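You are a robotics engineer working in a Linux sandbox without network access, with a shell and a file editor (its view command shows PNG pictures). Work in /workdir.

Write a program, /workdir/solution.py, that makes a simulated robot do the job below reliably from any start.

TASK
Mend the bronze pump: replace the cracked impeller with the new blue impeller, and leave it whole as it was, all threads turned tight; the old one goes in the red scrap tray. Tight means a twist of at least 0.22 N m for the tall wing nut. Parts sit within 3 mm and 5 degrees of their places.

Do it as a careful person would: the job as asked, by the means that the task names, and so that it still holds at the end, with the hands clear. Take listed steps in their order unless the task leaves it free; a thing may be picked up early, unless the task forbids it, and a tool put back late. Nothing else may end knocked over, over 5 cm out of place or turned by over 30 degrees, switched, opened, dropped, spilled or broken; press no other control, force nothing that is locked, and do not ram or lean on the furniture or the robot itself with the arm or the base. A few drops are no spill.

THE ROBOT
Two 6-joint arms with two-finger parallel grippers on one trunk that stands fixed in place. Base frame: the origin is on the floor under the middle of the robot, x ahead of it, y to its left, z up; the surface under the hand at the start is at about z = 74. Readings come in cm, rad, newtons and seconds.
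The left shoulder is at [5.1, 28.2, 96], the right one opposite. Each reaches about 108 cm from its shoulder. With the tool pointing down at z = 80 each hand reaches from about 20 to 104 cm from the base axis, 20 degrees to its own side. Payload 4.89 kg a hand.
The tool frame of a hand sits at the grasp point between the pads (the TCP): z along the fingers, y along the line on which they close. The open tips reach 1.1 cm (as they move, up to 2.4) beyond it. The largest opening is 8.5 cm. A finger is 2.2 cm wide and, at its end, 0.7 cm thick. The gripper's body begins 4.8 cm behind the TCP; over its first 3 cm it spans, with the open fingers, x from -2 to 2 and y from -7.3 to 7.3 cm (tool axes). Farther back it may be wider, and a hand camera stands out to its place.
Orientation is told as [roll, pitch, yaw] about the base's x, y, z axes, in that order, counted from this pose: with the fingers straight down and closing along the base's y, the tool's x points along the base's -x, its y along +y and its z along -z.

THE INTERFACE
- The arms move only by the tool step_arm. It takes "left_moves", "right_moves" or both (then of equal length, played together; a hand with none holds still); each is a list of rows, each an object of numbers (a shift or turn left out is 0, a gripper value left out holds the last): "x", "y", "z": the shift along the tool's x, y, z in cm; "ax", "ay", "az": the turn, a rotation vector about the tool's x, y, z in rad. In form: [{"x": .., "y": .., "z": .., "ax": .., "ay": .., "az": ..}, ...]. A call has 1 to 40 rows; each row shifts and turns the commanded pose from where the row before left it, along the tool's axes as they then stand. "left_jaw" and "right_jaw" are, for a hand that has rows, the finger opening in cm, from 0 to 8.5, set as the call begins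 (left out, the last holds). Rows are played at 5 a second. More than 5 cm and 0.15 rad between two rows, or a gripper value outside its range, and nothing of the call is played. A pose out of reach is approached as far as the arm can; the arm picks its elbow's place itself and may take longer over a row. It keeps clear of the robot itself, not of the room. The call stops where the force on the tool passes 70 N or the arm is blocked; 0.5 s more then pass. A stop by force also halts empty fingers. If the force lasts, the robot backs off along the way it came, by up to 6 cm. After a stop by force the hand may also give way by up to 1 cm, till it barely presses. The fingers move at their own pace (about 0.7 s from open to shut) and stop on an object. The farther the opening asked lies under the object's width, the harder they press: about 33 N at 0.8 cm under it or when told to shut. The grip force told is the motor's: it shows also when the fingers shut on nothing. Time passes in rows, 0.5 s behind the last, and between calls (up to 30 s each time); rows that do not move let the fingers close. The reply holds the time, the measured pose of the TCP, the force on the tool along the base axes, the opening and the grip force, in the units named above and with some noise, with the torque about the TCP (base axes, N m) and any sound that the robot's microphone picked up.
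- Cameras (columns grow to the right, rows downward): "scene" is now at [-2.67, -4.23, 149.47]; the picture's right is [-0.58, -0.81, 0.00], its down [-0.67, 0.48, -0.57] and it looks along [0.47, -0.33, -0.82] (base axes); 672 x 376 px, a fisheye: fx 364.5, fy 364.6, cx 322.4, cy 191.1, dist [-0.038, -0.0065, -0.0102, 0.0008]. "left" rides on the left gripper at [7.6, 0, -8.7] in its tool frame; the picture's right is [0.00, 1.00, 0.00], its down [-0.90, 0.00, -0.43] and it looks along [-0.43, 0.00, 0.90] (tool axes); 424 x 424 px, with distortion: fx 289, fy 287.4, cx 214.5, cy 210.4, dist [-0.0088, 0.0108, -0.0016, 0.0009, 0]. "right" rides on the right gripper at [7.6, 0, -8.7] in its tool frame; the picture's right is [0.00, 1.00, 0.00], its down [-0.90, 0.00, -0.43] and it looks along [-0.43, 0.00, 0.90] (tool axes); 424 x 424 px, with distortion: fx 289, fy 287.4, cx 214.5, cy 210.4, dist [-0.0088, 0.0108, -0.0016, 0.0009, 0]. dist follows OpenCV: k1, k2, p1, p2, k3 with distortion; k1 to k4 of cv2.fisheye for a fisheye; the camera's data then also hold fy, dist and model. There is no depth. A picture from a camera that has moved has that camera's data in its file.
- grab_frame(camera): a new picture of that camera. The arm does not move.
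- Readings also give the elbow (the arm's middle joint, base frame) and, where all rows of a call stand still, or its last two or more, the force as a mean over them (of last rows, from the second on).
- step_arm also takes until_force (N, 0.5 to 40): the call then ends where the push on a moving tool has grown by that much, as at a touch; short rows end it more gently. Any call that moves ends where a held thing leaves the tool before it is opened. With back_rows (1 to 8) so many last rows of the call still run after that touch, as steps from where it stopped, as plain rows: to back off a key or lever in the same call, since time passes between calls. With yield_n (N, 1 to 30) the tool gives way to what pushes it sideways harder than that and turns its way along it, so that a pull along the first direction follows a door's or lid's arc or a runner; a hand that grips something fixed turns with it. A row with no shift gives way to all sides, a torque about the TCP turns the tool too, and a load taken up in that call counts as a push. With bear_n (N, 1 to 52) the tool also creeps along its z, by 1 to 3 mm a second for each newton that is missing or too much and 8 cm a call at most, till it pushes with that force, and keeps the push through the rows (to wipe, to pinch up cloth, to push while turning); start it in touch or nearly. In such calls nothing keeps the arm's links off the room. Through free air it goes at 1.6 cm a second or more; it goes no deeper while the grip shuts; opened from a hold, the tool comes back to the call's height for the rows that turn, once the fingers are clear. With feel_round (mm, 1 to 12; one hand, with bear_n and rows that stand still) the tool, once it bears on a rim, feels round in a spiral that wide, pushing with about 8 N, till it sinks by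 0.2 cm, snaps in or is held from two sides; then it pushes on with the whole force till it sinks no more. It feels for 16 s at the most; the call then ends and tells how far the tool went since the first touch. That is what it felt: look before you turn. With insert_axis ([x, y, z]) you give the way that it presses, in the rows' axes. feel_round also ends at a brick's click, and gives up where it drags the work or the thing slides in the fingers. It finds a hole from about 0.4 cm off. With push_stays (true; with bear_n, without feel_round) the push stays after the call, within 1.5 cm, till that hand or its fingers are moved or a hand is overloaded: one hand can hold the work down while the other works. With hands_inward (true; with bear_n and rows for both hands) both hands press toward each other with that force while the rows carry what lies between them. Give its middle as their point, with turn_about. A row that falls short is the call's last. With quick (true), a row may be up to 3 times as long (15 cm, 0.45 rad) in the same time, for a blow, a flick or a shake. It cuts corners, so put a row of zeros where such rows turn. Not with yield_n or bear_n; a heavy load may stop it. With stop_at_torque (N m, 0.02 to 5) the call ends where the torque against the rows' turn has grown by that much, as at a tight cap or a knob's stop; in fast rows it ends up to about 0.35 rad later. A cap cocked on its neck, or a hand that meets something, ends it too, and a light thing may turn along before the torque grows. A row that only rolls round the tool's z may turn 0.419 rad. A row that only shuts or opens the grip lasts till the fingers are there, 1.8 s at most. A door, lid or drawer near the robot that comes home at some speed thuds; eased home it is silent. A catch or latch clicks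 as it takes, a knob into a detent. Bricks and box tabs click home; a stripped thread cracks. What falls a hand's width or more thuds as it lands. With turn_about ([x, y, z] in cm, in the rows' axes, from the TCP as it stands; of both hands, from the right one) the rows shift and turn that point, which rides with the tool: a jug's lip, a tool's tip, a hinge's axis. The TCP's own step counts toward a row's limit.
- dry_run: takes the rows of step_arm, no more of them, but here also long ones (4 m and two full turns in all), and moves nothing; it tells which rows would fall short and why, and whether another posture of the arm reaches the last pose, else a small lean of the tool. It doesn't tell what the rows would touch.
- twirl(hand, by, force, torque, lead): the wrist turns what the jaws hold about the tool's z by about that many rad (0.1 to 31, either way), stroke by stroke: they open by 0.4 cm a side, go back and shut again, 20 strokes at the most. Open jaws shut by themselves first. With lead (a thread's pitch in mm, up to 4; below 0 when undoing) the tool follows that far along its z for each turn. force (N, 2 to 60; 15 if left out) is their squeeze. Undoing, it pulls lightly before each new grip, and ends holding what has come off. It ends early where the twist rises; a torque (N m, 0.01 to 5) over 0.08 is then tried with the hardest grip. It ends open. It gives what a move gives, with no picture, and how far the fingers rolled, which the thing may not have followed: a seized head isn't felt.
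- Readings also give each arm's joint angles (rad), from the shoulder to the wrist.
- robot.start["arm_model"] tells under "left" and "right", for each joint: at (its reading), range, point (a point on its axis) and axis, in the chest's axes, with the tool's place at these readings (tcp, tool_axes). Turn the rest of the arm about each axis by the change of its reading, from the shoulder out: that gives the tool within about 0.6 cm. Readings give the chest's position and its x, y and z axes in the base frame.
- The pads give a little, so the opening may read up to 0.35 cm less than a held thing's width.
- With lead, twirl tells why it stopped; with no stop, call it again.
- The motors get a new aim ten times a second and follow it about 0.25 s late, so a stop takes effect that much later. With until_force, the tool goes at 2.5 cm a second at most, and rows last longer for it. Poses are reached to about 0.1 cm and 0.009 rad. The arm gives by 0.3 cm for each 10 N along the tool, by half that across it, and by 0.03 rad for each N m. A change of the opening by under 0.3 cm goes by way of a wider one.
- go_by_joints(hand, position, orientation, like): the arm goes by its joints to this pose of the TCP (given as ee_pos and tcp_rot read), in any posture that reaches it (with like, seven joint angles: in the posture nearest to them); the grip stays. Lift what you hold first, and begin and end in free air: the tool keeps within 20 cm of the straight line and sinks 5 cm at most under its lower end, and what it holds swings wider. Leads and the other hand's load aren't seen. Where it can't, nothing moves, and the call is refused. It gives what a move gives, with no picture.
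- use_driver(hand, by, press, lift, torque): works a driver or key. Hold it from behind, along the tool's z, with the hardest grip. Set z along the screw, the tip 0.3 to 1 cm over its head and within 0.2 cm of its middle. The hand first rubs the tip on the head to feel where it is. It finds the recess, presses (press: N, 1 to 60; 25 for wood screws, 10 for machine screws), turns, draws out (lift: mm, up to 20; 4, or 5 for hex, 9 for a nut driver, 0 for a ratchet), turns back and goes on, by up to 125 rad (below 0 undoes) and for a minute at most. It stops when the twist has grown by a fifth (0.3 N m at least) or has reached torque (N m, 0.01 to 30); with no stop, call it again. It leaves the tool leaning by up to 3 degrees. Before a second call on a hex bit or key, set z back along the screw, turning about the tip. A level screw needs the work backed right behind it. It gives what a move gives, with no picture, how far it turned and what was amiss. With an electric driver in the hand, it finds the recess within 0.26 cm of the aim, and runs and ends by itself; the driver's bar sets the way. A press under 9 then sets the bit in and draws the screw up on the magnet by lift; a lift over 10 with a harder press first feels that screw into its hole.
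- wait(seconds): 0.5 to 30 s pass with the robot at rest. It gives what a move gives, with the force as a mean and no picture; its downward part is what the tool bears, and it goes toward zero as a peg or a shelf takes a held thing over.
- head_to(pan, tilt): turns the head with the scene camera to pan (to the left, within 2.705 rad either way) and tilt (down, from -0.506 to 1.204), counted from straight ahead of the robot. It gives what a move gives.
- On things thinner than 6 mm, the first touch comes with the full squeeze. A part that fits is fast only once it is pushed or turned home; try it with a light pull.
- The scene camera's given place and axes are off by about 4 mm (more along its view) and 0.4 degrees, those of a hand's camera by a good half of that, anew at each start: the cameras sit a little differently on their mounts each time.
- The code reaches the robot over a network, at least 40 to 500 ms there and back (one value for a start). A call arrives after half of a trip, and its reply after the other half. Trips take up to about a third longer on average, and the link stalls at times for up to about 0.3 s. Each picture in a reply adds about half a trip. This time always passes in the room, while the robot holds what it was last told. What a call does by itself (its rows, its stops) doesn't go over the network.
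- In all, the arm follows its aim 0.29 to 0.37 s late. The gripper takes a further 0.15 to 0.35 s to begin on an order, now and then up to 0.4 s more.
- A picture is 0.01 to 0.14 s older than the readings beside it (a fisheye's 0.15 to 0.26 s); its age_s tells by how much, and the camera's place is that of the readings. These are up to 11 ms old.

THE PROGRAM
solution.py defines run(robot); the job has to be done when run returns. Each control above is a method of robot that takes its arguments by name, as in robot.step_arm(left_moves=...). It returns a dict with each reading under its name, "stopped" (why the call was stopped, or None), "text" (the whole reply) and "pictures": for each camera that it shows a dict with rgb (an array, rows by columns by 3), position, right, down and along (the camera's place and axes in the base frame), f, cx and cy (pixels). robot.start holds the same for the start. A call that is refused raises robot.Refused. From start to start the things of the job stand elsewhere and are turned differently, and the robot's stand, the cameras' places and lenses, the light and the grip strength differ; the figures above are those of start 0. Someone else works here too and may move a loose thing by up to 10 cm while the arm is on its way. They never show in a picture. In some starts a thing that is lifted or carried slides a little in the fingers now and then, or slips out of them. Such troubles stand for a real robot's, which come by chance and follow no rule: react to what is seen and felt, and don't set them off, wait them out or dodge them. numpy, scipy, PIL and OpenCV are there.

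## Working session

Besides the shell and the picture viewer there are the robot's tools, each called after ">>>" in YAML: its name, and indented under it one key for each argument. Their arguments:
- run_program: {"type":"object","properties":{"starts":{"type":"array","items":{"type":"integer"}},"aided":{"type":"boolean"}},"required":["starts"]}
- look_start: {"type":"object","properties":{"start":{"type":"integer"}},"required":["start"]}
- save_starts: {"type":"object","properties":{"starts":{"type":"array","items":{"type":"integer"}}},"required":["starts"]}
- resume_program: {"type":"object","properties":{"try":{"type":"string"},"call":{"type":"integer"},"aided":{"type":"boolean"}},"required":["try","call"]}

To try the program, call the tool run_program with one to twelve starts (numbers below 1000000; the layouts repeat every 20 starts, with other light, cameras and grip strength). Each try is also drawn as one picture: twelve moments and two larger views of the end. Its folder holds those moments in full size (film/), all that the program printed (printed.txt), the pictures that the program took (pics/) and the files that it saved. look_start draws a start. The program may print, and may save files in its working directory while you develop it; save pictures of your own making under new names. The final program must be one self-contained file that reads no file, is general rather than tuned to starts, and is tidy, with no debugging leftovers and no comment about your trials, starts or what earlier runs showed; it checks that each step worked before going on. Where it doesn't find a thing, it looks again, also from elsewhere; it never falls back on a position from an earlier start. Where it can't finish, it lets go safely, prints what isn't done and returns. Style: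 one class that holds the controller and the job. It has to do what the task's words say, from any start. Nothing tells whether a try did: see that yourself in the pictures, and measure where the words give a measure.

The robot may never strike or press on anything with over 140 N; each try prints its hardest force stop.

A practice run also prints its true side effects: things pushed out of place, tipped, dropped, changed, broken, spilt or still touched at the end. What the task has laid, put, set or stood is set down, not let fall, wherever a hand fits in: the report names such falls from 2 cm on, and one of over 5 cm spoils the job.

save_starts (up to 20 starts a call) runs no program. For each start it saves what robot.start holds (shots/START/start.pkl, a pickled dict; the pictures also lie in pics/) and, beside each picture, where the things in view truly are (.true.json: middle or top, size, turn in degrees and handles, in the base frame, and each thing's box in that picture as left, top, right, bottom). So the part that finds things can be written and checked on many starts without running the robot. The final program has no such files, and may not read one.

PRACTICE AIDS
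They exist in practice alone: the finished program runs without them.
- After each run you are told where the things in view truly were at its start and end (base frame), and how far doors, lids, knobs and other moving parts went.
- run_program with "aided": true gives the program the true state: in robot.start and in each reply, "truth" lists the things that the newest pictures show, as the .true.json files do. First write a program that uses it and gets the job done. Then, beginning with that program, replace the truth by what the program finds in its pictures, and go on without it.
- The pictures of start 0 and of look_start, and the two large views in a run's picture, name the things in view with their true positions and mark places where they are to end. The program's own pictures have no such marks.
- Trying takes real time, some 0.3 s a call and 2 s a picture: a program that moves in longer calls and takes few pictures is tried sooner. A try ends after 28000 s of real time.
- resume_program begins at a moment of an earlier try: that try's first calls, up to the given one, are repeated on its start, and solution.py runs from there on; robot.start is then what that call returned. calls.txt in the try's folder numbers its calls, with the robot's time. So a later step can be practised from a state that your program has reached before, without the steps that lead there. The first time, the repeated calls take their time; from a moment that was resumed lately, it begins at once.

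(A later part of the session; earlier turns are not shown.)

View /workdir/pics/m1.png

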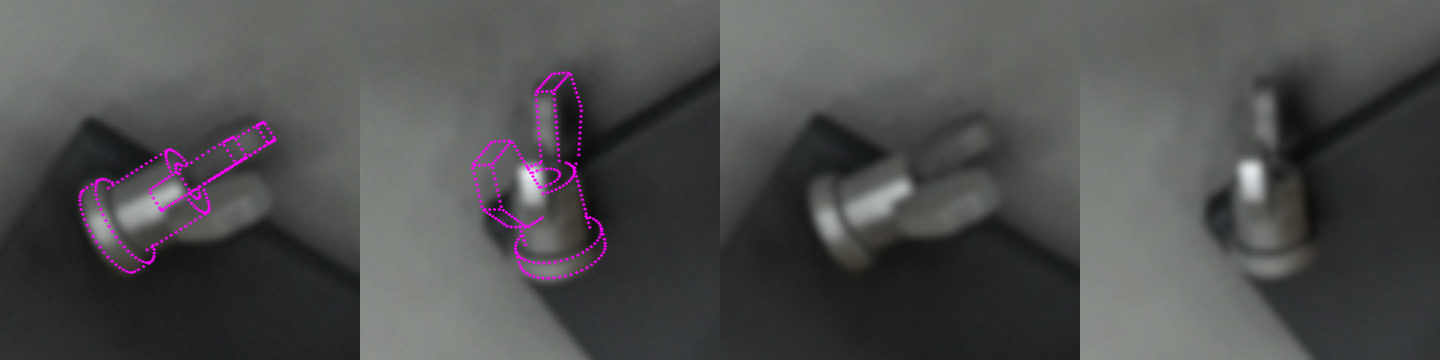

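```bash
cd /workdir && wc -l src/*.py && cat src/a_geom.py
```

```text
  279 src/a_geom.py
  358 src/b_see.py
  128 src/c_move.py
  149 src/d_find.py
  241 src/e_handle.py
  218 src/f_job.py
    4 src/z_run.py
 1377 total
"""Mend the bronze pump: swap its cracked impeller for the new one and close it up tight.

Things are found by fitting the edges of simple solid models to the pictures.
Lengths are in cm and angles in rad. A "frame" is a 4 x 4 matrix; a "pose" of the
hand is [x, y, z, roll, pitch, yaw], as the robot reads it.
"""
from functools import lru_cache, partial
from itertools import product
from types import SimpleNamespace

import cv2
import numpy as np
from numpy.linalg import inv, norm
from scipy.optimize import least_squares
from scipy.spatial import ConvexHull
from scipy.spatial.transform import Rotation

PI = np.pi
OTHER = {"left": "right", "right": "left"}
FINGERS_DOWN = np.diag([-1.0, 1.0, -1.0])
UP, STILL = np.array([0, 0, 1.0, 0, 0, 0]), np.zeros(6)
X, Y, Z, ROLL, PITCH, YAW = range(6)
ON_LEVEL, UPRIGHT, FREE = (X, Y, YAW), (X, Y, Z, YAW), tuple(range(6))

TABLE_HEIGHT = 74.0     # the first guess; it is measured along with the hand camera's mount
SAFE_HEIGHT = 30.0      # of the TCP over the table: above all that stands there
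REST_HEIGHT = 64.0      # of a hand that keeps out of the way
REACH = 88.0            # from an arm's first axis, with the fingers down at the table
ARM_SPAN, WRIST_LINK, WRIST_ASIDE, WRIST_BEHIND = 80.3, 10.0, 13.3, 24.2
SWING = PI / 2          # a stroke on a nut rolls the hand from this yaw to its opposite
CAMERA_PLACE, CAMERA_ALONG = np.array([7.6, 0, -8.7]), np.array([-0.435, 0, 0.9])

STUD_OFFSET, STUD_TOP, SHAFT_TOP = 4.6, 8.1, 7.25
IMPELLER_SEAT, COVER_SEAT, NUT_SEAT = 4.2, 6.6, 7.1
PLATE_TOP, TRAY_FLOOR, TRAY_RIM = 0.8, 0.4, 3.2
THREAD_PITCH, THREAD_TOP = 0.1, 7.7
SNUG, TIGHTEN_TO = 0.12, 0.36   # N m: where a nut meets the cover, and well over the 0.22 that counts as tight

def frame(position=(0, 0, 0), turn=(0, 0, 0)):
    result = np.eye(4)
    result[:3, :3] = Rotation.from_rotvec(turn).as_matrix()
    result[:3, 3] = position
    return result


def carry(by, points):
    return points @ by[:3, :3].T + by[:3, 3]


def hand_frame(pose):
    result = frame(pose[:3])
    result[:3, :3] = Rotation.from_euler("xyz", pose[3:]).as_matrix() @ FINGERS_DOWN
    return result


def hand_pose(of):
    return np.r_[of[:3, 3], Rotation.from_matrix(of[:3, :3] @ FINGERS_DOWN).as_euler("xyz")]


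def nudged(of, step, pivot=(0, 0, 0)):
    """A frame shifted by step[:3] and turned by step[3:] about its own point `pivot`."""
    point = carry(of, np.asarray(pivot, float))
    return frame(point + step[:3], step[3:]) @ frame(-point) @ of


def backed(pose, distance):
    """A hand's pose, drawn back along the fingers."""
    return np.r_[carry(hand_frame(pose), np.array([0, 0, -distance])), pose[3:]]


def rows_through(poses):
    """The rows, for step_arm, that lead from the first of these poses through the others."""
    steps = [inv(hand_frame(a)) @ hand_frame(b) for a, b in zip(poses, poses[1:])]
    return [np.r_[step[:3, 3], Rotation.from_matrix(step[:3, :3]).as_rotvec()] for step in steps]


def yaw_of(of):
    return np.arctan2(of[1, 0], of[0, 0])


def tilt_of(of):
    return np.arccos(np.clip(of[2, 2], -1, 1))


def slant_of(tool):
    """How far a hand's fingers point away from straight down."""
    return PI - tilt_of(tool)


def set_on(shape, turned, spot=(0, 0, 0)):
    """The frame of a shape, turned like this, that rests on a level with its middle over `spot`, a point of the level."""
    return frame(spot - np.r_[carry(turned, shape.middle)[:2], carry(turned, shape.corners)[:, 2].min()]) @ turned


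def alike(thing, at):
    """All the frames at which a thing looks as it does at this one."""
    return [at @ frame(turn=(0, 0, turn)) for turn in np.arange(0, 2 * PI - 0.01, thing.period)]


def all_turns(period):
    """Frames that are turned every way, about 0.35 rad apart, for a thing that looks the same after this turn."""
    return [frame(turn=Rotation.from_euler("ZXZ", (yaw, tilt, spin)).as_rotvec())
            for tilt in np.arange(0.25, PI, 0.34) for spin in np.arange(0, period - 0.01, PI / 9)
            for yaw in np.linspace(0, 2 * PI, int(18 * np.sin(tilt)) + 2)[:-1]]


def ranked(options):
    """Tuples that begin with a score, the highest first."""
    return sorted(options, key=lambda option: -option[0])


def wrap(angle, period):
    return (angle + period / 2) % period - period / 2


def ring(radius, z, x=0.0, y=0.0, sides=32, phase=0.0):
    angles = phase + np.arange(sides) * 2 * PI / sides
    return np.column_stack([x + radius * np.cos(angles), y + radius * np.sin(angles), np.full(sides, z)])


def prism(outline, bottom, top):
    return np.array([[*point[:2], z] for point in outline for z in (bottom, top)], float)


def cylinder(radius, bottom, top, x=0.0, y=0.0, sides=32):
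    return prism(ring(radius, 0, x, y, sides), bottom, top)


def rectangle(half_x, half_y, corner=0.0):
    quarters = zip((1, -1, -1, 1), (1, 1, -1, -1), range(0, 16, 4))
    return np.vstack([ring(corner, 0, a * (half_x - corner), b * (half_y - corner), 16, k * PI / 8)[:5 if corner else 1]
                      for a, b, k in quarters])


def faces_of(solid):
    return np.unique(ConvexHull(solid).equations.round(5), axis=0)


def distance_to(solids, points):
    """How far points lie outside convex solids, given by their faces (negative inside)."""
    return np.min([(points @ faces[:, :-1].T + faces[:, -1]).max(-1) for faces in solids], axis=0)


def hidden_by(solids, points, eye):
    hidden = np.zeros(len(points), bool)
    for faces in solids:
        slope = (eye - points) @ faces[:, :3].T
        slope[slope == 0] = 1e-9
        cross = -(points @ faces[:, :3].T + faces[:, 3] + 0.02) / slope
        hidden |= np.where(slope < 0, cross, 0).max(1).clip(0) < np.where(slope > 0, cross, 1).min(1)
    return hidden


def model(solids, marks=(), spacing=0.15):
    """A union of convex solids, with closed lines marked on top faces.

    Each row of `edges` holds a point, the edge's direction there and the normals of its two faces.
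    """
    def sampled(a, b, *normals):
        count = max(1, round(norm(b - a) / spacing))
        return np.array([np.r_[a + (b - a) * (i + 0.5) / count, (b - a) / norm(b - a), normals[0], normals[1]]
                         for i in range(count)])

    faces = [faces_of(solid) for solid in solids]
    edges = []
    for index, solid in enumerate(solids):
        hull = ConvexHull(solid)
        normals = hull.equations[:, :3]
        own = np.vstack([sampled(*solid[np.delete(hull.simplices[i], k)], normals[i], normals[j])
                         for i, others in enumerate(hull.neighbors) for k, j in enumerate(others)
                         if j > i and normals[i] @ normals[j] < 0.9999])
        others = faces[:index] + faces[index + 1:]
        for a, b in ((6, 9), (9, 6)) if others else ():
            own = own[distance_to(others, own[:, :3] + 0.06 * own[:, a:a + 3] - 0.03 * own[:, b:b + 3]) > 0]
        edges.append(own)
    edges += [sampled(a, b, (0, 0, 1), (0, 0, 1)) for line in marks for a, b in zip(line, np.roll(line, 1, 0))]
    edges, corners = np.vstack(edges), np.vstack(solids)
    bend = (edges[:, 6:9] * edges[:, 9:12]).sum(1)
    middle = (corners.min(0) + corners.max(0)) / 2
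    return SimpleNamespace(solids=solids, faces=faces, edges=edges, crisp=(bend < 0.7) | (bend > 0.9999), points=edges[::5, :3],
                           corners=corners[ConvexHull(corners).vertices], middle=middle,
                           radius=norm(corners - middle, axis=1).max())


def flange_outline():
    return np.vstack([ring(3.6, 0, sides=64), ring(1.0, 0, STUD_OFFSET), ring(1.0, 0, -STUD_OFFSET)])


def pump_model():
    outline = flange_outline()
    below = [prism(rectangle(7.5, 5.5), 0, PLATE_TOP), cylinder(2.9, PLATE_TOP, 3.4, sides=16)]
    pipes = [cylinder(radius, side * start, side * end, sides=24)[:, [0, 2, 1]] + [0, 0, 5.0]
             for radius, start, end in ((1.2, 3.0, 5.37), (1.4, 5.37, 6.0)) for side in (1, -1)]
    studs = [cylinder(0.29, COVER_SEAT, 8.0, x, sides=12) for x in (STUD_OFFSET, -STUD_OFFSET)]
    pump = model(below + pipes + studs + [prism(outline, 3.4, COVER_SEAT)], [ring(2.86, COVER_SEAT, sides=64)], 0.25)
    rim = [(3.6 * np.cos(a), 3.6 * np.sin(a)) for a in np.radians([56, 73, 90])]
    walls = [[(2.86, 0), (5.6, 0), (5.2, 0.8), (2.55, 2.6), (2.55, 1.6)], [(2.55, 1.6), (2.55, 2.6), rim[0], (1.4, 2.65)],
             [(1.4, 2.65), *rim, (0, 2.9)]]
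    hollow = [prism(wall, IMPELLER_SEAT, COVER_SEAT) * [a, b, 1] for wall in walls for a in (1, -1) for b in (1, -1)]
    hollow += [prism(outline, 3.4, IMPELLER_SEAT), cylinder(0.5, IMPELLER_SEAT, SHAFT_TOP, sides=8)]
    pump.faces[-1:] = [faces_of(solid) for solid in hollow]
    return pump


def cover_model():
    return model([prism(flange_outline(), 0, 0.5), cylinder(1.4, 0.5, 1.2), cylinder(1.65, 1.2, 1.72)],
                 [ring(0.37, 0.5, x, sides=12) for x in (STUD_OFFSET, -STUD_OFFSET)])


def nut_model():
    outline = [(0.5, 1.12), (1.19, 1.32), (1.79, 2.04), (1.7, 2.82), (0.92, 2.83), (0.44, 1.62)]
    wing = prism(outline, -0.18, 0.18)[:, [0, 2, 1]]
    return model([cylinder(0.8, 0, 0.32, sides=24), cylinder(0.6, 0.32, 1.58, sides=24), wing, wing * [-1, 1, 1]],
                 [ring(0.34, 1.58, sides=12)], spacing=0.1)


def impeller_model():
    vane = [prism([(0.9, -0.18), (1.8, -0.08), (1.71, 0.28), (0.9, 0.18)], 0, 2.35),
            prism([(1.8, -0.08), (2.53, 0.28), (2.37, 0.6), (1.71, 0.28)], 0, 2.35),
            cylinder(0.26, 0, 2.35, 2.44, 0.44, sides=10)]
    vanes = [carry(frame(turn=(0, 0, k * PI / 3)), solid) for k in range(6) for solid in vane]
    return model([cylinder(1.1, 0, 3.6)] + vanes, [ring(0.8, 3.6), ring(0.62, 3.6, sides=6, phase=PI / 2)])


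def tray_model():
    walls = [prism(rectangle(0.15, 5.6) + [side * 5.35, 0, 0], 0, TRAY_RIM) for side in (1, -1)]
    walls += [prism(rectangle(4.6, 0.15) + [0, side * 6.35, 0], 0, TRAY_RIM) for side in (1, -1)]
    outline = rectangle(5.5, 6.5, corner=1.0)
    tray = model([prism(outline, 0, TRAY_RIM)], spacing=0.3)
    tray.faces = [faces_of(solid) for solid in walls + [prism(outline, 0, TRAY_FLOOR)]]
    return tray


def leaflet_model():
    def panel(left, right, low, high):
        return np.array([(-9.65 + 15.35 * up, y, 26.5 * up) for y, up in
                         ((left, low), (right, low), (right, high), (left, high))])

    stand = prism([(-9.65, 0), (5.7, 26.5), (9.65, 0)], -21, 21)[:, [0, 2, 1]]
    return model([stand], [panel(6.7, -6.7, 0.03, 0.895), panel(20, -20, 0.465, 0.895), panel(-7.4, -19.3, 0.07, 0.373)], 0.6)


def finger_reach(opening):
    """How far the finger tips reach beyond the TCP."""
    return np.interp(opening, (2.0, 2.8, 3.6, 5.0, 7.0, 8.5), (2.41, 2.37, 2.28, 2.09, 1.62, 1.07))


@lru_cache(maxsize=256)
def hand_model(opening):
    """Fingers and their links, then the gripper's body and the camera, in the tool's axes."""
    tip, pad = finger_reach(opening), opening / 2
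    finger = [(pad, tip), (pad + 0.75, tip), (pad + 1.4, tip - 2.0), (pad + 1.5, tip - 3.8), (pad, tip - 3.8)]
    link = [(pad, tip - 3.8), (pad + 1.6, tip - 3.6), (pad + 3.2, tip - 5.2), (pad / 2 + 5.2, -7.8), (0, -7.8),
            (0, -4.8)]
    side = [prism(finger, -1.1, 1.1)[:, [2, 0, 1]], prism(link, -1.9, 1.9)[:, [2, 0, 1]]]
    body = [prism(rectangle(4.4, 5.2), -12, -7.4), cylinder(6.6, -31, -11, sides=8),
            prism(rectangle(2.2, 2.4) + [7.6, 0, 0], -12, -7.4)]
    solids = side + [solid * [1, -1, 1] for solid in side] + body
    return SimpleNamespace(solids=solids, faces=[faces_of(solid) for solid in solids], points=np.vstack(solids))


def way_to_take(width, jaw, pinch, axes, pull=5, height=None, yaw=None):
    """A grip across this `width` of a part, at `pinch` over its foot, closing along one of these `axes` of the part.

    `jaw` holds the open and the shut setting; `pull` is the hardest that the part is lifted with (N). From straight
    above, the TCP is at `height` over the foot and the hand has this `yaw` against the part's (None: any will do).
    """
    return SimpleNamespace(width=width, open=jaw[0], shut=jaw[1], pinch=np.array([0, 0, pinch]),
                           axes=np.array(axes, float), pull=pull, height=height, yaw=yaw)


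HUB = way_to_take(2.15, (3.6, 0.5), 3.2, ring(1, 0, sides=24), pull=25, height=4.9)
VANE_TIPS = way_to_take(5.45, (6.6, 4.2), 1.2, ring(1, 0, sides=6, phase=0.18), pull=15)
KNOB = way_to_take(3.27, (4.6, 1.8), 1.46, ring(1, 0, sides=24), pull=15, height=3.05)
WING_TIPS = way_to_take(3.55, (4.8, 2.7), 2.15, [(1, 0, 0), (-1, 0, 0)], height=3.9, yaw=PI / 2)
WING_FLATS = way_to_take(0.4, (4.8, 0.0), 2.3, [(0, 1, 0), (0, -1, 0)], height=4.2, yaw=0.0)
NUT_HUB = way_to_take(1.15, (2.8, 0.0), 1.2, WING_FLATS.axes)
NUT_FLANGE = way_to_take(1.55, (2.9, 0.0), 0.16, ring(1, 0, sides=8))
NUT_ENDS = way_to_take(2.83, (3.9, 1.8), 1.42, [(0, 0, 1), (0, 0, -1)])
```

```bash
cd /workdir && cat src/b_see.py
```

```text
class PumpMender:
    """The arm's controller, the eyes and the job."""

    def __init__(self, robot):
        self.robot = robot
        self.setbacks = (RuntimeError, LookupError, robot.Refused)
        self.state = robot.start
        self.table = TABLE_HEIGHT
        self.hand = None
        self.mounts = {}            # for each hand camera that has been calibrated: where it truly sits
        self.held = None            # the part in the fingers
        self.hold = None            # its frame in the tool's axes
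        self.grip = None            # the way that it is held
        self.overview = None        # the scene camera's latest picture
        impeller, nut = impeller_model(), nut_model()
        self.pump = self.thing("pump", pump_model(), "brass", PI)
        self.tray = self.thing("scrap tray", tray_model(), "red", PI)
        self.leaflet = self.thing("leaflet", leaflet_model(), None, 2 * PI)
        self.cover = self.thing("cover", cover_model(), "brass", PI, [KNOB], (0, 0, COVER_SEAT))
        self.old, self.new = (self.thing(name, impeller, colour, PI / 3, [HUB, VANE_TIPS], (0, 0, IMPELLER_SEAT),
                                         [(tilt, 0, -0.18) for tilt in (PI / 2, 2.36, PI)])
                              for name, colour in (("old impeller", "black"), ("new impeller", "blue")))
        self.nuts = [self.thing(name, nut, None, PI, [WING_TIPS, NUT_HUB, NUT_FLANGE, NUT_ENDS], (x, 0, NUT_SEAT),
                                [(1.73, 0, 0), (0, 1.12, 0), (PI, 0, 0)])
                     for name, x in (("first wing nut", STUD_OFFSET), ("second wing nut", -STUD_OFFSET))]
        self.parts = [self.cover, self.old, self.new] + self.nuts
        self.things = [self.pump, self.tray, self.leaflet] + self.parts
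        for part in self.parts:
            part.fitted = part is not self.new

    @staticmethod
    def thing(name, shape, colour, period, grips=(), seat=(0, 0, 0), lying=()):
        """`period`: the turn after which it looks the same; `lying`: turns about x, y, z that it rests in when fallen.

        `frame` is where it is believed to be; a `fitted` part sits at `seat` in the pump's frame.
        `sure` is the least quality of a fit that is trusted; bare steel shows its edges poorly.
        """
        rests = [frame(turn=Rotation.from_euler("XYZ", turns).as_rotvec()) for turns in [(0, 0, 0), *lying]]
        return SimpleNamespace(name=name, shape=shape, colour=colour, period=period, rests=rests, seat=frame(seat),
                               grips=grips, grip=grips[0] if grips else None, sure=0.33 if colour else 0.13,
                               frame=None, fitted=False, astray=False, missed=[])

    def base(self, hand):
        """The point of an arm's first axis that is level with its second."""
        return np.add(self.robot.start["arm_model"][hand]["point"][0], self.robot.start["chest position"])

    def stretch(self, points, hand=None):
        """How far an arm has to reach out to these points."""
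        return norm(points[..., :2] - self.base(hand or self.hand)[:2], axis=-1)

    # ---------------------------------------------------------------- seeing

    def view_of(self, picture, camera):
        """A picture made ready for fitting."""
        left, _, right = np.linalg.svd(np.column_stack([picture[axis] for axis in ("right", "down", "along")]))
        told = frame(picture["position"])
        told[:3, :3] = left @ right
        rgb = np.asarray(picture["rgb"], np.float32)
        view = SimpleNamespace(lens=picture, told=told, frame=told @ self.mounts.get(camera, np.eye(4)), fields={},
                               size=np.array(rgb.shape[1::-1]), log=cv2.GaussianBlur(np.log(rgb + 20), (0, 0), 0.8),
                               tool=np.eye(4), hand=[], fingers=[], blank=np.zeros(rgb.shape[:2], bool))
        if camera != "scene":
            hand = hand_model(self.opening())
            view.tool, view.hand, view.fingers = hand_frame(self.pose()), hand.solids[:4], hand.faces[:4]
        grey = rgb[(rgb.min(2) > 0.65 * rgb.max(2)) & (rgb.min(2) > 50)]
        white = np.median(grey, axis=0) if len(grey) else np.full(3, 128.0)
        red, green, blue = cv2.split(cv2.GaussianBlur(rgb / white.astype(np.float32), (0, 0), 0.8))
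        view.colours = {"blue": (blue > 1.5 * red + 0.03) & (blue > 1.15 * green),
                        "red": (red > 1.6 * green + 0.05) & (red > 1.5 * blue) & (green < 1.5 * blue + 0.05),
                        "brass": (red > 1.5 * blue + 0.05) & (green > 1.3 * blue) & (red > green),
                        "black": np.maximum(red, blue) < 0.42}
        return view

    def look(self, camera=None):
        camera = camera or self.hand
        return self.view_of(self.robot.grab_frame(camera=camera)["pictures"][camera], camera)

    @staticmethod
    def pixels(view, points):
        """Where points, given in the camera's axes, show in the picture."""
        lens, k = view.lens, view.lens["dist"]
        depth = np.maximum(points[..., 2], 1e-3)
        x, y = points[..., 0] / depth, points[..., 1] / depth
        square = x * x + y * y + 1e-12
        if lens["model"] == "fisheye":
            angle = np.arctan(np.sqrt(square))
            scale = angle * np.polyval([*k[3::-1], 1], angle * angle) / np.sqrt(square)
            x, y = x * scale, y * scale
        else:
            square = np.minimum(square, 2)
            scale = 1 + square * (k[0] + square * (k[1] + square * k[4])) + 2 * (k[2] * y + k[3] * x)
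            x, y = x * scale + k[3] * square, y * scale + k[2] * square
        return np.stack([lens["f"] * x + lens["cx"], lens["fy"] * y + lens["cy"]], -1)

    def frame_of(self, thing):
        if thing is self.held:
            return hand_frame(self.pose()) @ self.hold
        if thing.fitted:
            return None if self.pump.frame is None else self.pump.frame @ thing.seat
        return thing.frame

    def clearance(self, shape, at, but=(), table=True):
        """How far a shape at this frame keeps from the known things and the table (negative where they overlap)."""
        points = carry(at, shape.points)
        least = points[:, 2].min() - self.table if table else np.inf
        for other in self.things:
            there = self.frame_of(other)
            if there is None or any(other is thing for thing in but):
                continue
            if norm(points - carry(there, other.shape.middle), axis=1).min() < other.shape.radius + 8:
                least = min(least, distance_to(other.shape.faces, carry(inv(there), points)).min(),
                            distance_to(shape.faces, carry(inv(at) @ there, other.shape.points)).min())
        return least

    def edges_seen(self, view, thing, at, limit=2000):
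        """The edges that a thing shows when at this frame: points and directions, and what share of them is in view."""
        riders = [part for part in self.parts if part.fitted and thing is self.pump]
        eye, shown, total = view.frame[:3, 3], [], 0
        for piece, offset in [(thing, np.eye(4))] + [(part, part.seat) for part in riders if part is self.cover]:
            edges = piece.shape.edges
            sight = carry(inv(at @ offset), eye) - edges[:, :3]
            one, two = (sight * edges[:, 6:9]).sum(1) > 0, (sight * edges[:, 9:12]).sum(1) > 0
            edges = edges[(one != two) | (one & piece.shape.crisp)]
            shown.append(np.hstack([carry(offset, edges[:, :3]), edges[:, 3:6] @ offset[:3, :3].T]))
        edges = np.vstack(shown)
        edges = edges[np.unique(np.linspace(0, len(edges) - 1, limit).astype(int))]
        for piece, offset in [(thing, np.eye(4))] + [(part, part.seat) for part in riders]:
            if piece is thing or piece not in (self.old, self.new) or not self.cover.fitted:
                own = carry(inv(offset), edges[:, :3])
                edges = edges[~hidden_by(piece.shape.faces, own, carry(inv(at @ offset), eye))]
        total, points = len(edges), carry(at, edges[:, :3])
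        where = self.pixels(view, carry(inv(view.frame), points))
        open_to_view = ((where > 4) & (where < view.size - 5)).all(1)
        open_to_view &= ~hidden_by(view.fingers, carry(inv(view.tool), points), carry(inv(view.tool), eye))
        for other in self.things:
            there = self.frame_of(other)
            if there is None or other is thing or any(other is part for part in riders):
                continue
            sight = (points - eye) / norm(points - eye, axis=1, keepdims=True)
            near = norm(np.cross(sight, carry(there, other.shape.middle) - eye), axis=1) < other.shape.radius
            if near.any():
                open_to_view[near] &= ~hidden_by(other.shape.faces, carry(inv(there), points[near]),
                                                 carry(inv(there), eye))
        edges = edges[open_to_view]
        return edges[:, :3], edges[:, 3:], len(edges) / max(total, 1)

    def edge_pixels(self, view, at, points, directions):
        """Where edge points show in the picture, and the edges' unit directions there."""
        to_camera = inv(view.frame) @ at
        where = self.pixels(view, carry(to_camera, points))
        along = self.pixels(view, carry(to_camera, points + 0.02 * directions)) - where
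        return where, along / (norm(along, axis=1, keepdims=True) + 1e-9)

    @staticmethod
    def edge_field(view, blur):
        """For each pixel a complex number: its size tells how plain an edge is there, its angle twice the edge's."""
        if blur not in view.fields:
            image = cv2.GaussianBlur(view.log, (0, 0), 0.3 * blur) if blur > 2 else view.log
            across, down = (cv2.Sobel(image, cv2.CV_32F, *order, scale=1 / 8) for order in ((1, 0), (0, 1)))
            xx, yy, xy = (across * across).sum(2), (down * down).sum(2), (across * down).sum(2)
            field = np.dstack([yy - xx, -2 * xy]) / (xx + yy + 0.03 ** 2)[..., None] * ~view.blank[..., None]
            field = cv2.GaussianBlur(field, (0, 0), 0.45 * blur) if blur > 1 else field
            view.fields[blur] = np.pad(field[..., 0] + 1j * field[..., 1], 1)
        return view.fields[blur]

    def agreement(self, view, where, along, blur=1):
        """How well the picture's edges bear out the given ones, from -1 to 1. One straight edge alone doesn't do."""
        column, row = (np.clip(where[..., i] + 1.5, 0, view.size[i] + 1).astype(int) for i in (0, 1))
        field, pattern = self.edge_field(view, blur)[row, column], (along[:, 0] - 1j * along[:, 1]) ** 2
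        varied = pattern - pattern.mean()
        return np.minimum((field @ pattern).real / len(pattern),
                          (field @ varied).real / max(norm(varied) ** 2, 0.6 * len(pattern)))

    def scan(self, view, thing, starts, spread, ways=np.eye(3)[:2], coarseness=1):
        """The frames `starts`, each shifted along these ways to where it matches best: (score, frame), best first."""
        pixel = norm(carry(starts[0], thing.shape.middle) - view.frame[:3, 3]) / view.lens["f"]
        step = coarseness * max(min(thing.shape.radius / 16, 0.7), 1.2 * pixel)
        line = step * np.arange(-round(spread / step), round(spread / step) + 1)
        shifts = np.array(list(product(line, repeat=len(ways)))) @ ways
        found = [(-1.0, starts[0])]
        for at in starts:
            points, directions, share = self.edges_seen(view, thing, at, limit=260)
            if len(points) >= 20:
                _, along = self.edge_pixels(view, at, points, directions)
                moved = carry(inv(view.frame) @ at, points) + (shifts @ view.frame[:3, :3])[:, None]
                scores = self.agreement(view, self.pixels(view, moved.astype(np.float32)), along, round(step / pixel))
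                found.append((scores.max() * min(1, share / 0.7), frame(shifts[scores.argmax()]) @ at))
        return ranked(found)

    def matches(self, view, thing, at, span):
        """For a thing's edge points, the nearest picture edge within `span` pixels: (points, pixels, normals, weights)."""
        points, directions, _ = self.edges_seen(view, thing, at)
        if len(points) == 0:
            return points, np.zeros((0, 2)), np.zeros((0, 2)), np.zeros(0)
        where, along = self.edge_pixels(view, at, points, directions)
        across = along[:, ::-1] * [-1, 1]
        offsets = np.arange(-span - 1, span + 1.01, 0.5)
        probes = where[:, None] + offsets[:, None] * across[:, None]
        profile = sum(cv2.remap(view.log, (probes + side * along[:, None]).astype(np.float32), None, cv2.INTER_CUBIC,
                                borderMode=cv2.BORDER_REPLICATE) for side in (-1, 0, 1)) / 3
        slope = norm(profile[:, 2:] - profile[:, :-2], axis=2)
        before, here, after, offsets = slope[:, :-2], slope[:, 1:-1], slope[:, 2:], offsets[2:-2]
        merit = ((here > before) & (here >= after)) * np.sqrt(np.minimum(here, 0.4)) * np.exp(-(offsets / span) ** 2)
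        peak = np.arange(len(points)), merit.argmax(1)
        before, here, after = before[peak], here[peak], after[peak]
        offset = offsets[peak[1]] + 0.25 * (before - after) / np.minimum(before - 2 * here + after, -1e-6)
        where = where + offset[:, None] * across
        column, row = np.clip(where.round().astype(int), 0, view.size - 1).T
        good = (merit[peak] > 0) & (here > 0.03) & ~view.blank[row, column]
        return points[good], where[good], across[good], np.minimum(here / 0.12, 1)[good]

    def refine(self, views, thing, at, freedom, spans=(5, 3, 2, 2), mount=None):
        """Fits a thing's frame, within the given freedom, to the views. Given a camera's mount, fits that too."""
        freedom, camera_freedom = list(freedom), 0 if mount is None else 6
        for span in spans:
            found = [self.matches(view, thing, at, span) for view in views]

            def moved(steps):
                step = np.zeros(6)
                step[freedom] = steps[:len(freedom)]
                step[3:] /= thing.shape.radius
                correction = np.eye(4) if mount is None else frame(steps[-6:-3], steps[-3:] / 30)
                return nudged(at, step, thing.shape.middle), correction

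            def misses(steps):
                there, correction = moved(steps)
                return np.concatenate([0.5 * steps] + [
                    ((self.pixels(view, carry(inv(view.frame @ correction) @ there, points)) - where) * across).sum(1)
                    * weight for view, (points, where, across, weight) in zip(views, found)])

            fit = least_squares(misses, np.zeros(len(freedom) + camera_freedom), loss="cauchy", f_scale=span / 4,
                                max_nfev=12)
            at, correction = moved(fit.x)
            if mount is not None:
                mount[:] = mount @ correction
                for view in views:
                    view.frame = view.told @ mount
        return at

    def quality(self, view, thing, at, enough=0.35):
        """How sure it is that the view shows the thing at this frame, from 0 to 1; `enough` of it must be in view."""
        points, directions, share = self.edges_seen(view, thing, at)
        if len(points) < 20:
            return 0.0
        where, along = self.edge_pixels(view, at, points, directions)
        score = self.agreement(view, where, along) * min(1, share / enough)
        inside = self.silhouette(view, [carry(at, solid) for solid in thing.shape.solids]) > 0
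        if thing.colour:
            return score * min(1, view.colours[thing.colour][inside].mean() / 0.15)
        painted = np.any([view.colours[colour][inside] for colour in ("red", "blue", "brass")], axis=0)
        return score * np.interp(painted.mean(), (0.3, 0.7), (1, 0))

    def silhouette(self, view, solids):
        """A picture that is 1 where the view shows these convex solids."""
        covered = np.zeros(view.size[::-1], np.uint8)
        for corners in solids:
            seen = carry(inv(view.frame), corners)
            seen = seen[seen[:, 2] > 0.2 * norm(seen, axis=1)]
            if len(seen) > 2:
                cv2.fillConvexPoly(covered, cv2.convexHull(self.pixels(view, seen).round().astype(np.int32)), 1)
        return covered

    def blank_known(self, view, but):
        """Blanks the edges in a hand's view that the fingers and the known things account for."""
        solids = [carry(view.tool, corners) for corners in view.hand]
        if self.leaflet.frame is not None:
            solids.append(carry(self.leaflet.frame, self.leaflet.shape.edges[:, :3]))
        blank = self.silhouette(view, solids)
        blank[-25:] = 1
        blank = cv2.dilate(blank, np.ones((11, 11)))
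        for other in self.things:
            there = self.frame_of(other)
            if other is not but and there is not None:
                points, directions, _ = self.edges_seen(view, other, there)
                ends = [self.pixels(view, carry(inv(view.frame) @ there, points + side * directions))
                        for side in (-0.15, 0.15)]
                cv2.polylines(blank, list(np.stack(ends, 1).round().astype(np.int32)), False, 1, 4)
        view.blank, view.fields = blank > 0, {}

    def resting(self, thing, spot, rest):
        """The frames of a thing that rests in this way on a level, with its middle over `spot`, a point of the level."""
        period = thing.period if abs(rest[2, 2]) > 0.999 else 2 * PI
        return [set_on(thing.shape, frame(turn=(0, 0, yaw)) @ rest, spot) for yaw in np.arange(0, period - 0.01, PI / 24)]

    def supports(self, thing, near, radius):
        """Points round `near` that a thing may rest on: of the table, the tray, the pump's plate and its top."""
        line = np.arange(-radius, radius, min(thing.shape.radius / 4, radius / 8))
        points = np.stack(np.meshgrid(line + near[0], line + near[1], self.table), -1).reshape(-1, 3)
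        points = points[(points[:, 0] > 20) & (np.minimum(*(self.stretch(points, hand) for hand in OTHER)) < REACH + 8)]
        if not thing.grip or self.pump.frame is None:
            return points
        on_pump = np.abs(carry(inv(self.pump.frame), points))
        points[(on_pump[:, :2] < (7.5, 5.5)).all(1), 2] += PLATE_TOP
        on_top = points[(on_pump[:, :2] / (5.8, 4.2)) ** 2 @ (1, 1) < 1] * [1, 1, 0]
        levels = [on_top + [0, 0, self.table + (NUT_SEAT if self.cover.fitted else COVER_SEAT)]]
        if self.tray.frame is not None:
            past_wall = (np.abs(carry(inv(self.tray.frame), points))[:, :2] - (5.35, 6.35)).max(1)
            levels.append(points[np.abs(past_wall) < 0.6] + [0, 0, TRAY_RIM])
            points[past_wall < 0, 2] += TRAY_FLOOR
        points = np.vstack([points[norm(on_pump[:, :2], axis=1) > 3]] + levels)
        for other in self.parts:
            if other.shape is thing.shape and other is not thing and self.frame_of(other) is not None:
                points = points[norm(points - self.frame_of(other)[:3, 3], axis=1) > thing.shape.radius]
        return points

    def likely_spots(self, views, thing, points, count):
        """Those of the points, best first, over which the views show a patch of the thing's size and colour."""
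        merit = np.zeros(len(points))
        for view in views:
            seen = carry(inv(view.frame), points + [0, 0, thing.shape.middle[2]])
            where, radii = self.pixels(view, seen), thing.shape.radius * view.lens["f"] / norm(seen, axis=1)
            mask = np.abs(self.edge_field(view, 1))[1:-1, 1:-1]
            if thing.colour:
                mask = view.colours[thing.colour] * (cv2.dilate(mask, np.ones((15, 15))) > 0.5)
            sums = cv2.integral(mask.astype(np.float64))

            def within(scale):
                low, high = (np.clip(where + side * scale * radii[:, None], 0, view.size).astype(int) for side in (-1, 1))
                return (sums[high[:, 1], high[:, 0]] - sums[low[:, 1], high[:, 0]] - sums[high[:, 1], low[:, 0]]
                        + sums[low[:, 1], low[:, 0]]) / (2 * radii) ** 2

            patch = 3 * within(0.4) + within(0.7) - (within(1.5) - within(1.0))
            merit += np.sqrt(patch.clip(0)) * (seen[:, 2] > 0.4 * norm(seen, axis=1))
        spots = []
        for index in np.argsort(-merit)[:(merit > 0.14).sum()]:
            if len(spots) < count and all(norm(points[index] - spot) > thing.shape.radius for spot in spots):
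                spots.append(points[index])
        return spots

    def rating(self, views, thing, at):
        """The quality of a fit in the two views that show it best; a thing is more likely to stand than to lie."""
        return np.mean(sorted(self.quality(view, thing, at, enough=0.8) for view in views)[-2:]) - 0.01 * tilt_of(at)

    def search(self, views, thing, near=(60, 0), radius=100, count=8, fallen=False):
        """For each likely spot round `near`, how the thing would best rest there: (rating, frame), best first."""
        found = [(0.0, None)]
        for spot in self.likely_spots(views, thing, self.supports(thing, near, radius), count):
            fits = [self.scan(view, thing, self.resting(thing, spot, rest), 1 + thing.shape.radius / 3)[0][1]
                    for rest in (thing.rests if fallen else thing.rests[:1]) for view in views]
            fits = [self.refine(views, thing, at, ON_LEVEL) for at in fits]
            found.append(ranked((self.rating(views, thing, at), at) for at in fits)[0])
        return ranked(found)

    def fit_askew(self, views, thing, point):
        """The best fit to two views of a thing that leans on something near this point, turned any way at all."""
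        starts = [frame(point) @ turned @ frame(-thing.shape.middle) for turned in all_turns(thing.period)]
        found = []
        for view, other in (views, views[::-1]):
            for _, at in self.scan(view, thing, starts, 1 + thing.shape.radius / 2, view.frame[:3, :2].T, 2)[:8]:
                sight = carry(at, thing.shape.middle) - view.frame[:3, 3]
                _, at = self.scan(other, thing, [at], 4, [sight / norm(sight)], 2)[0]
                at = self.refine(views, thing, at, FREE, (9, 7, 5, 3, 2, 2))
                misfit = max(abs(self.clearance(thing.shape, at, [thing])) - 0.15, 0)
                alone = self.clearance(thing.shape, at, [thing], table=False) > 0.4
                found.append((self.rating(views, thing, at) - 0.05 - 0.15 * misfit - 0.1 * alone, at))
        return ranked(found)[0]
```

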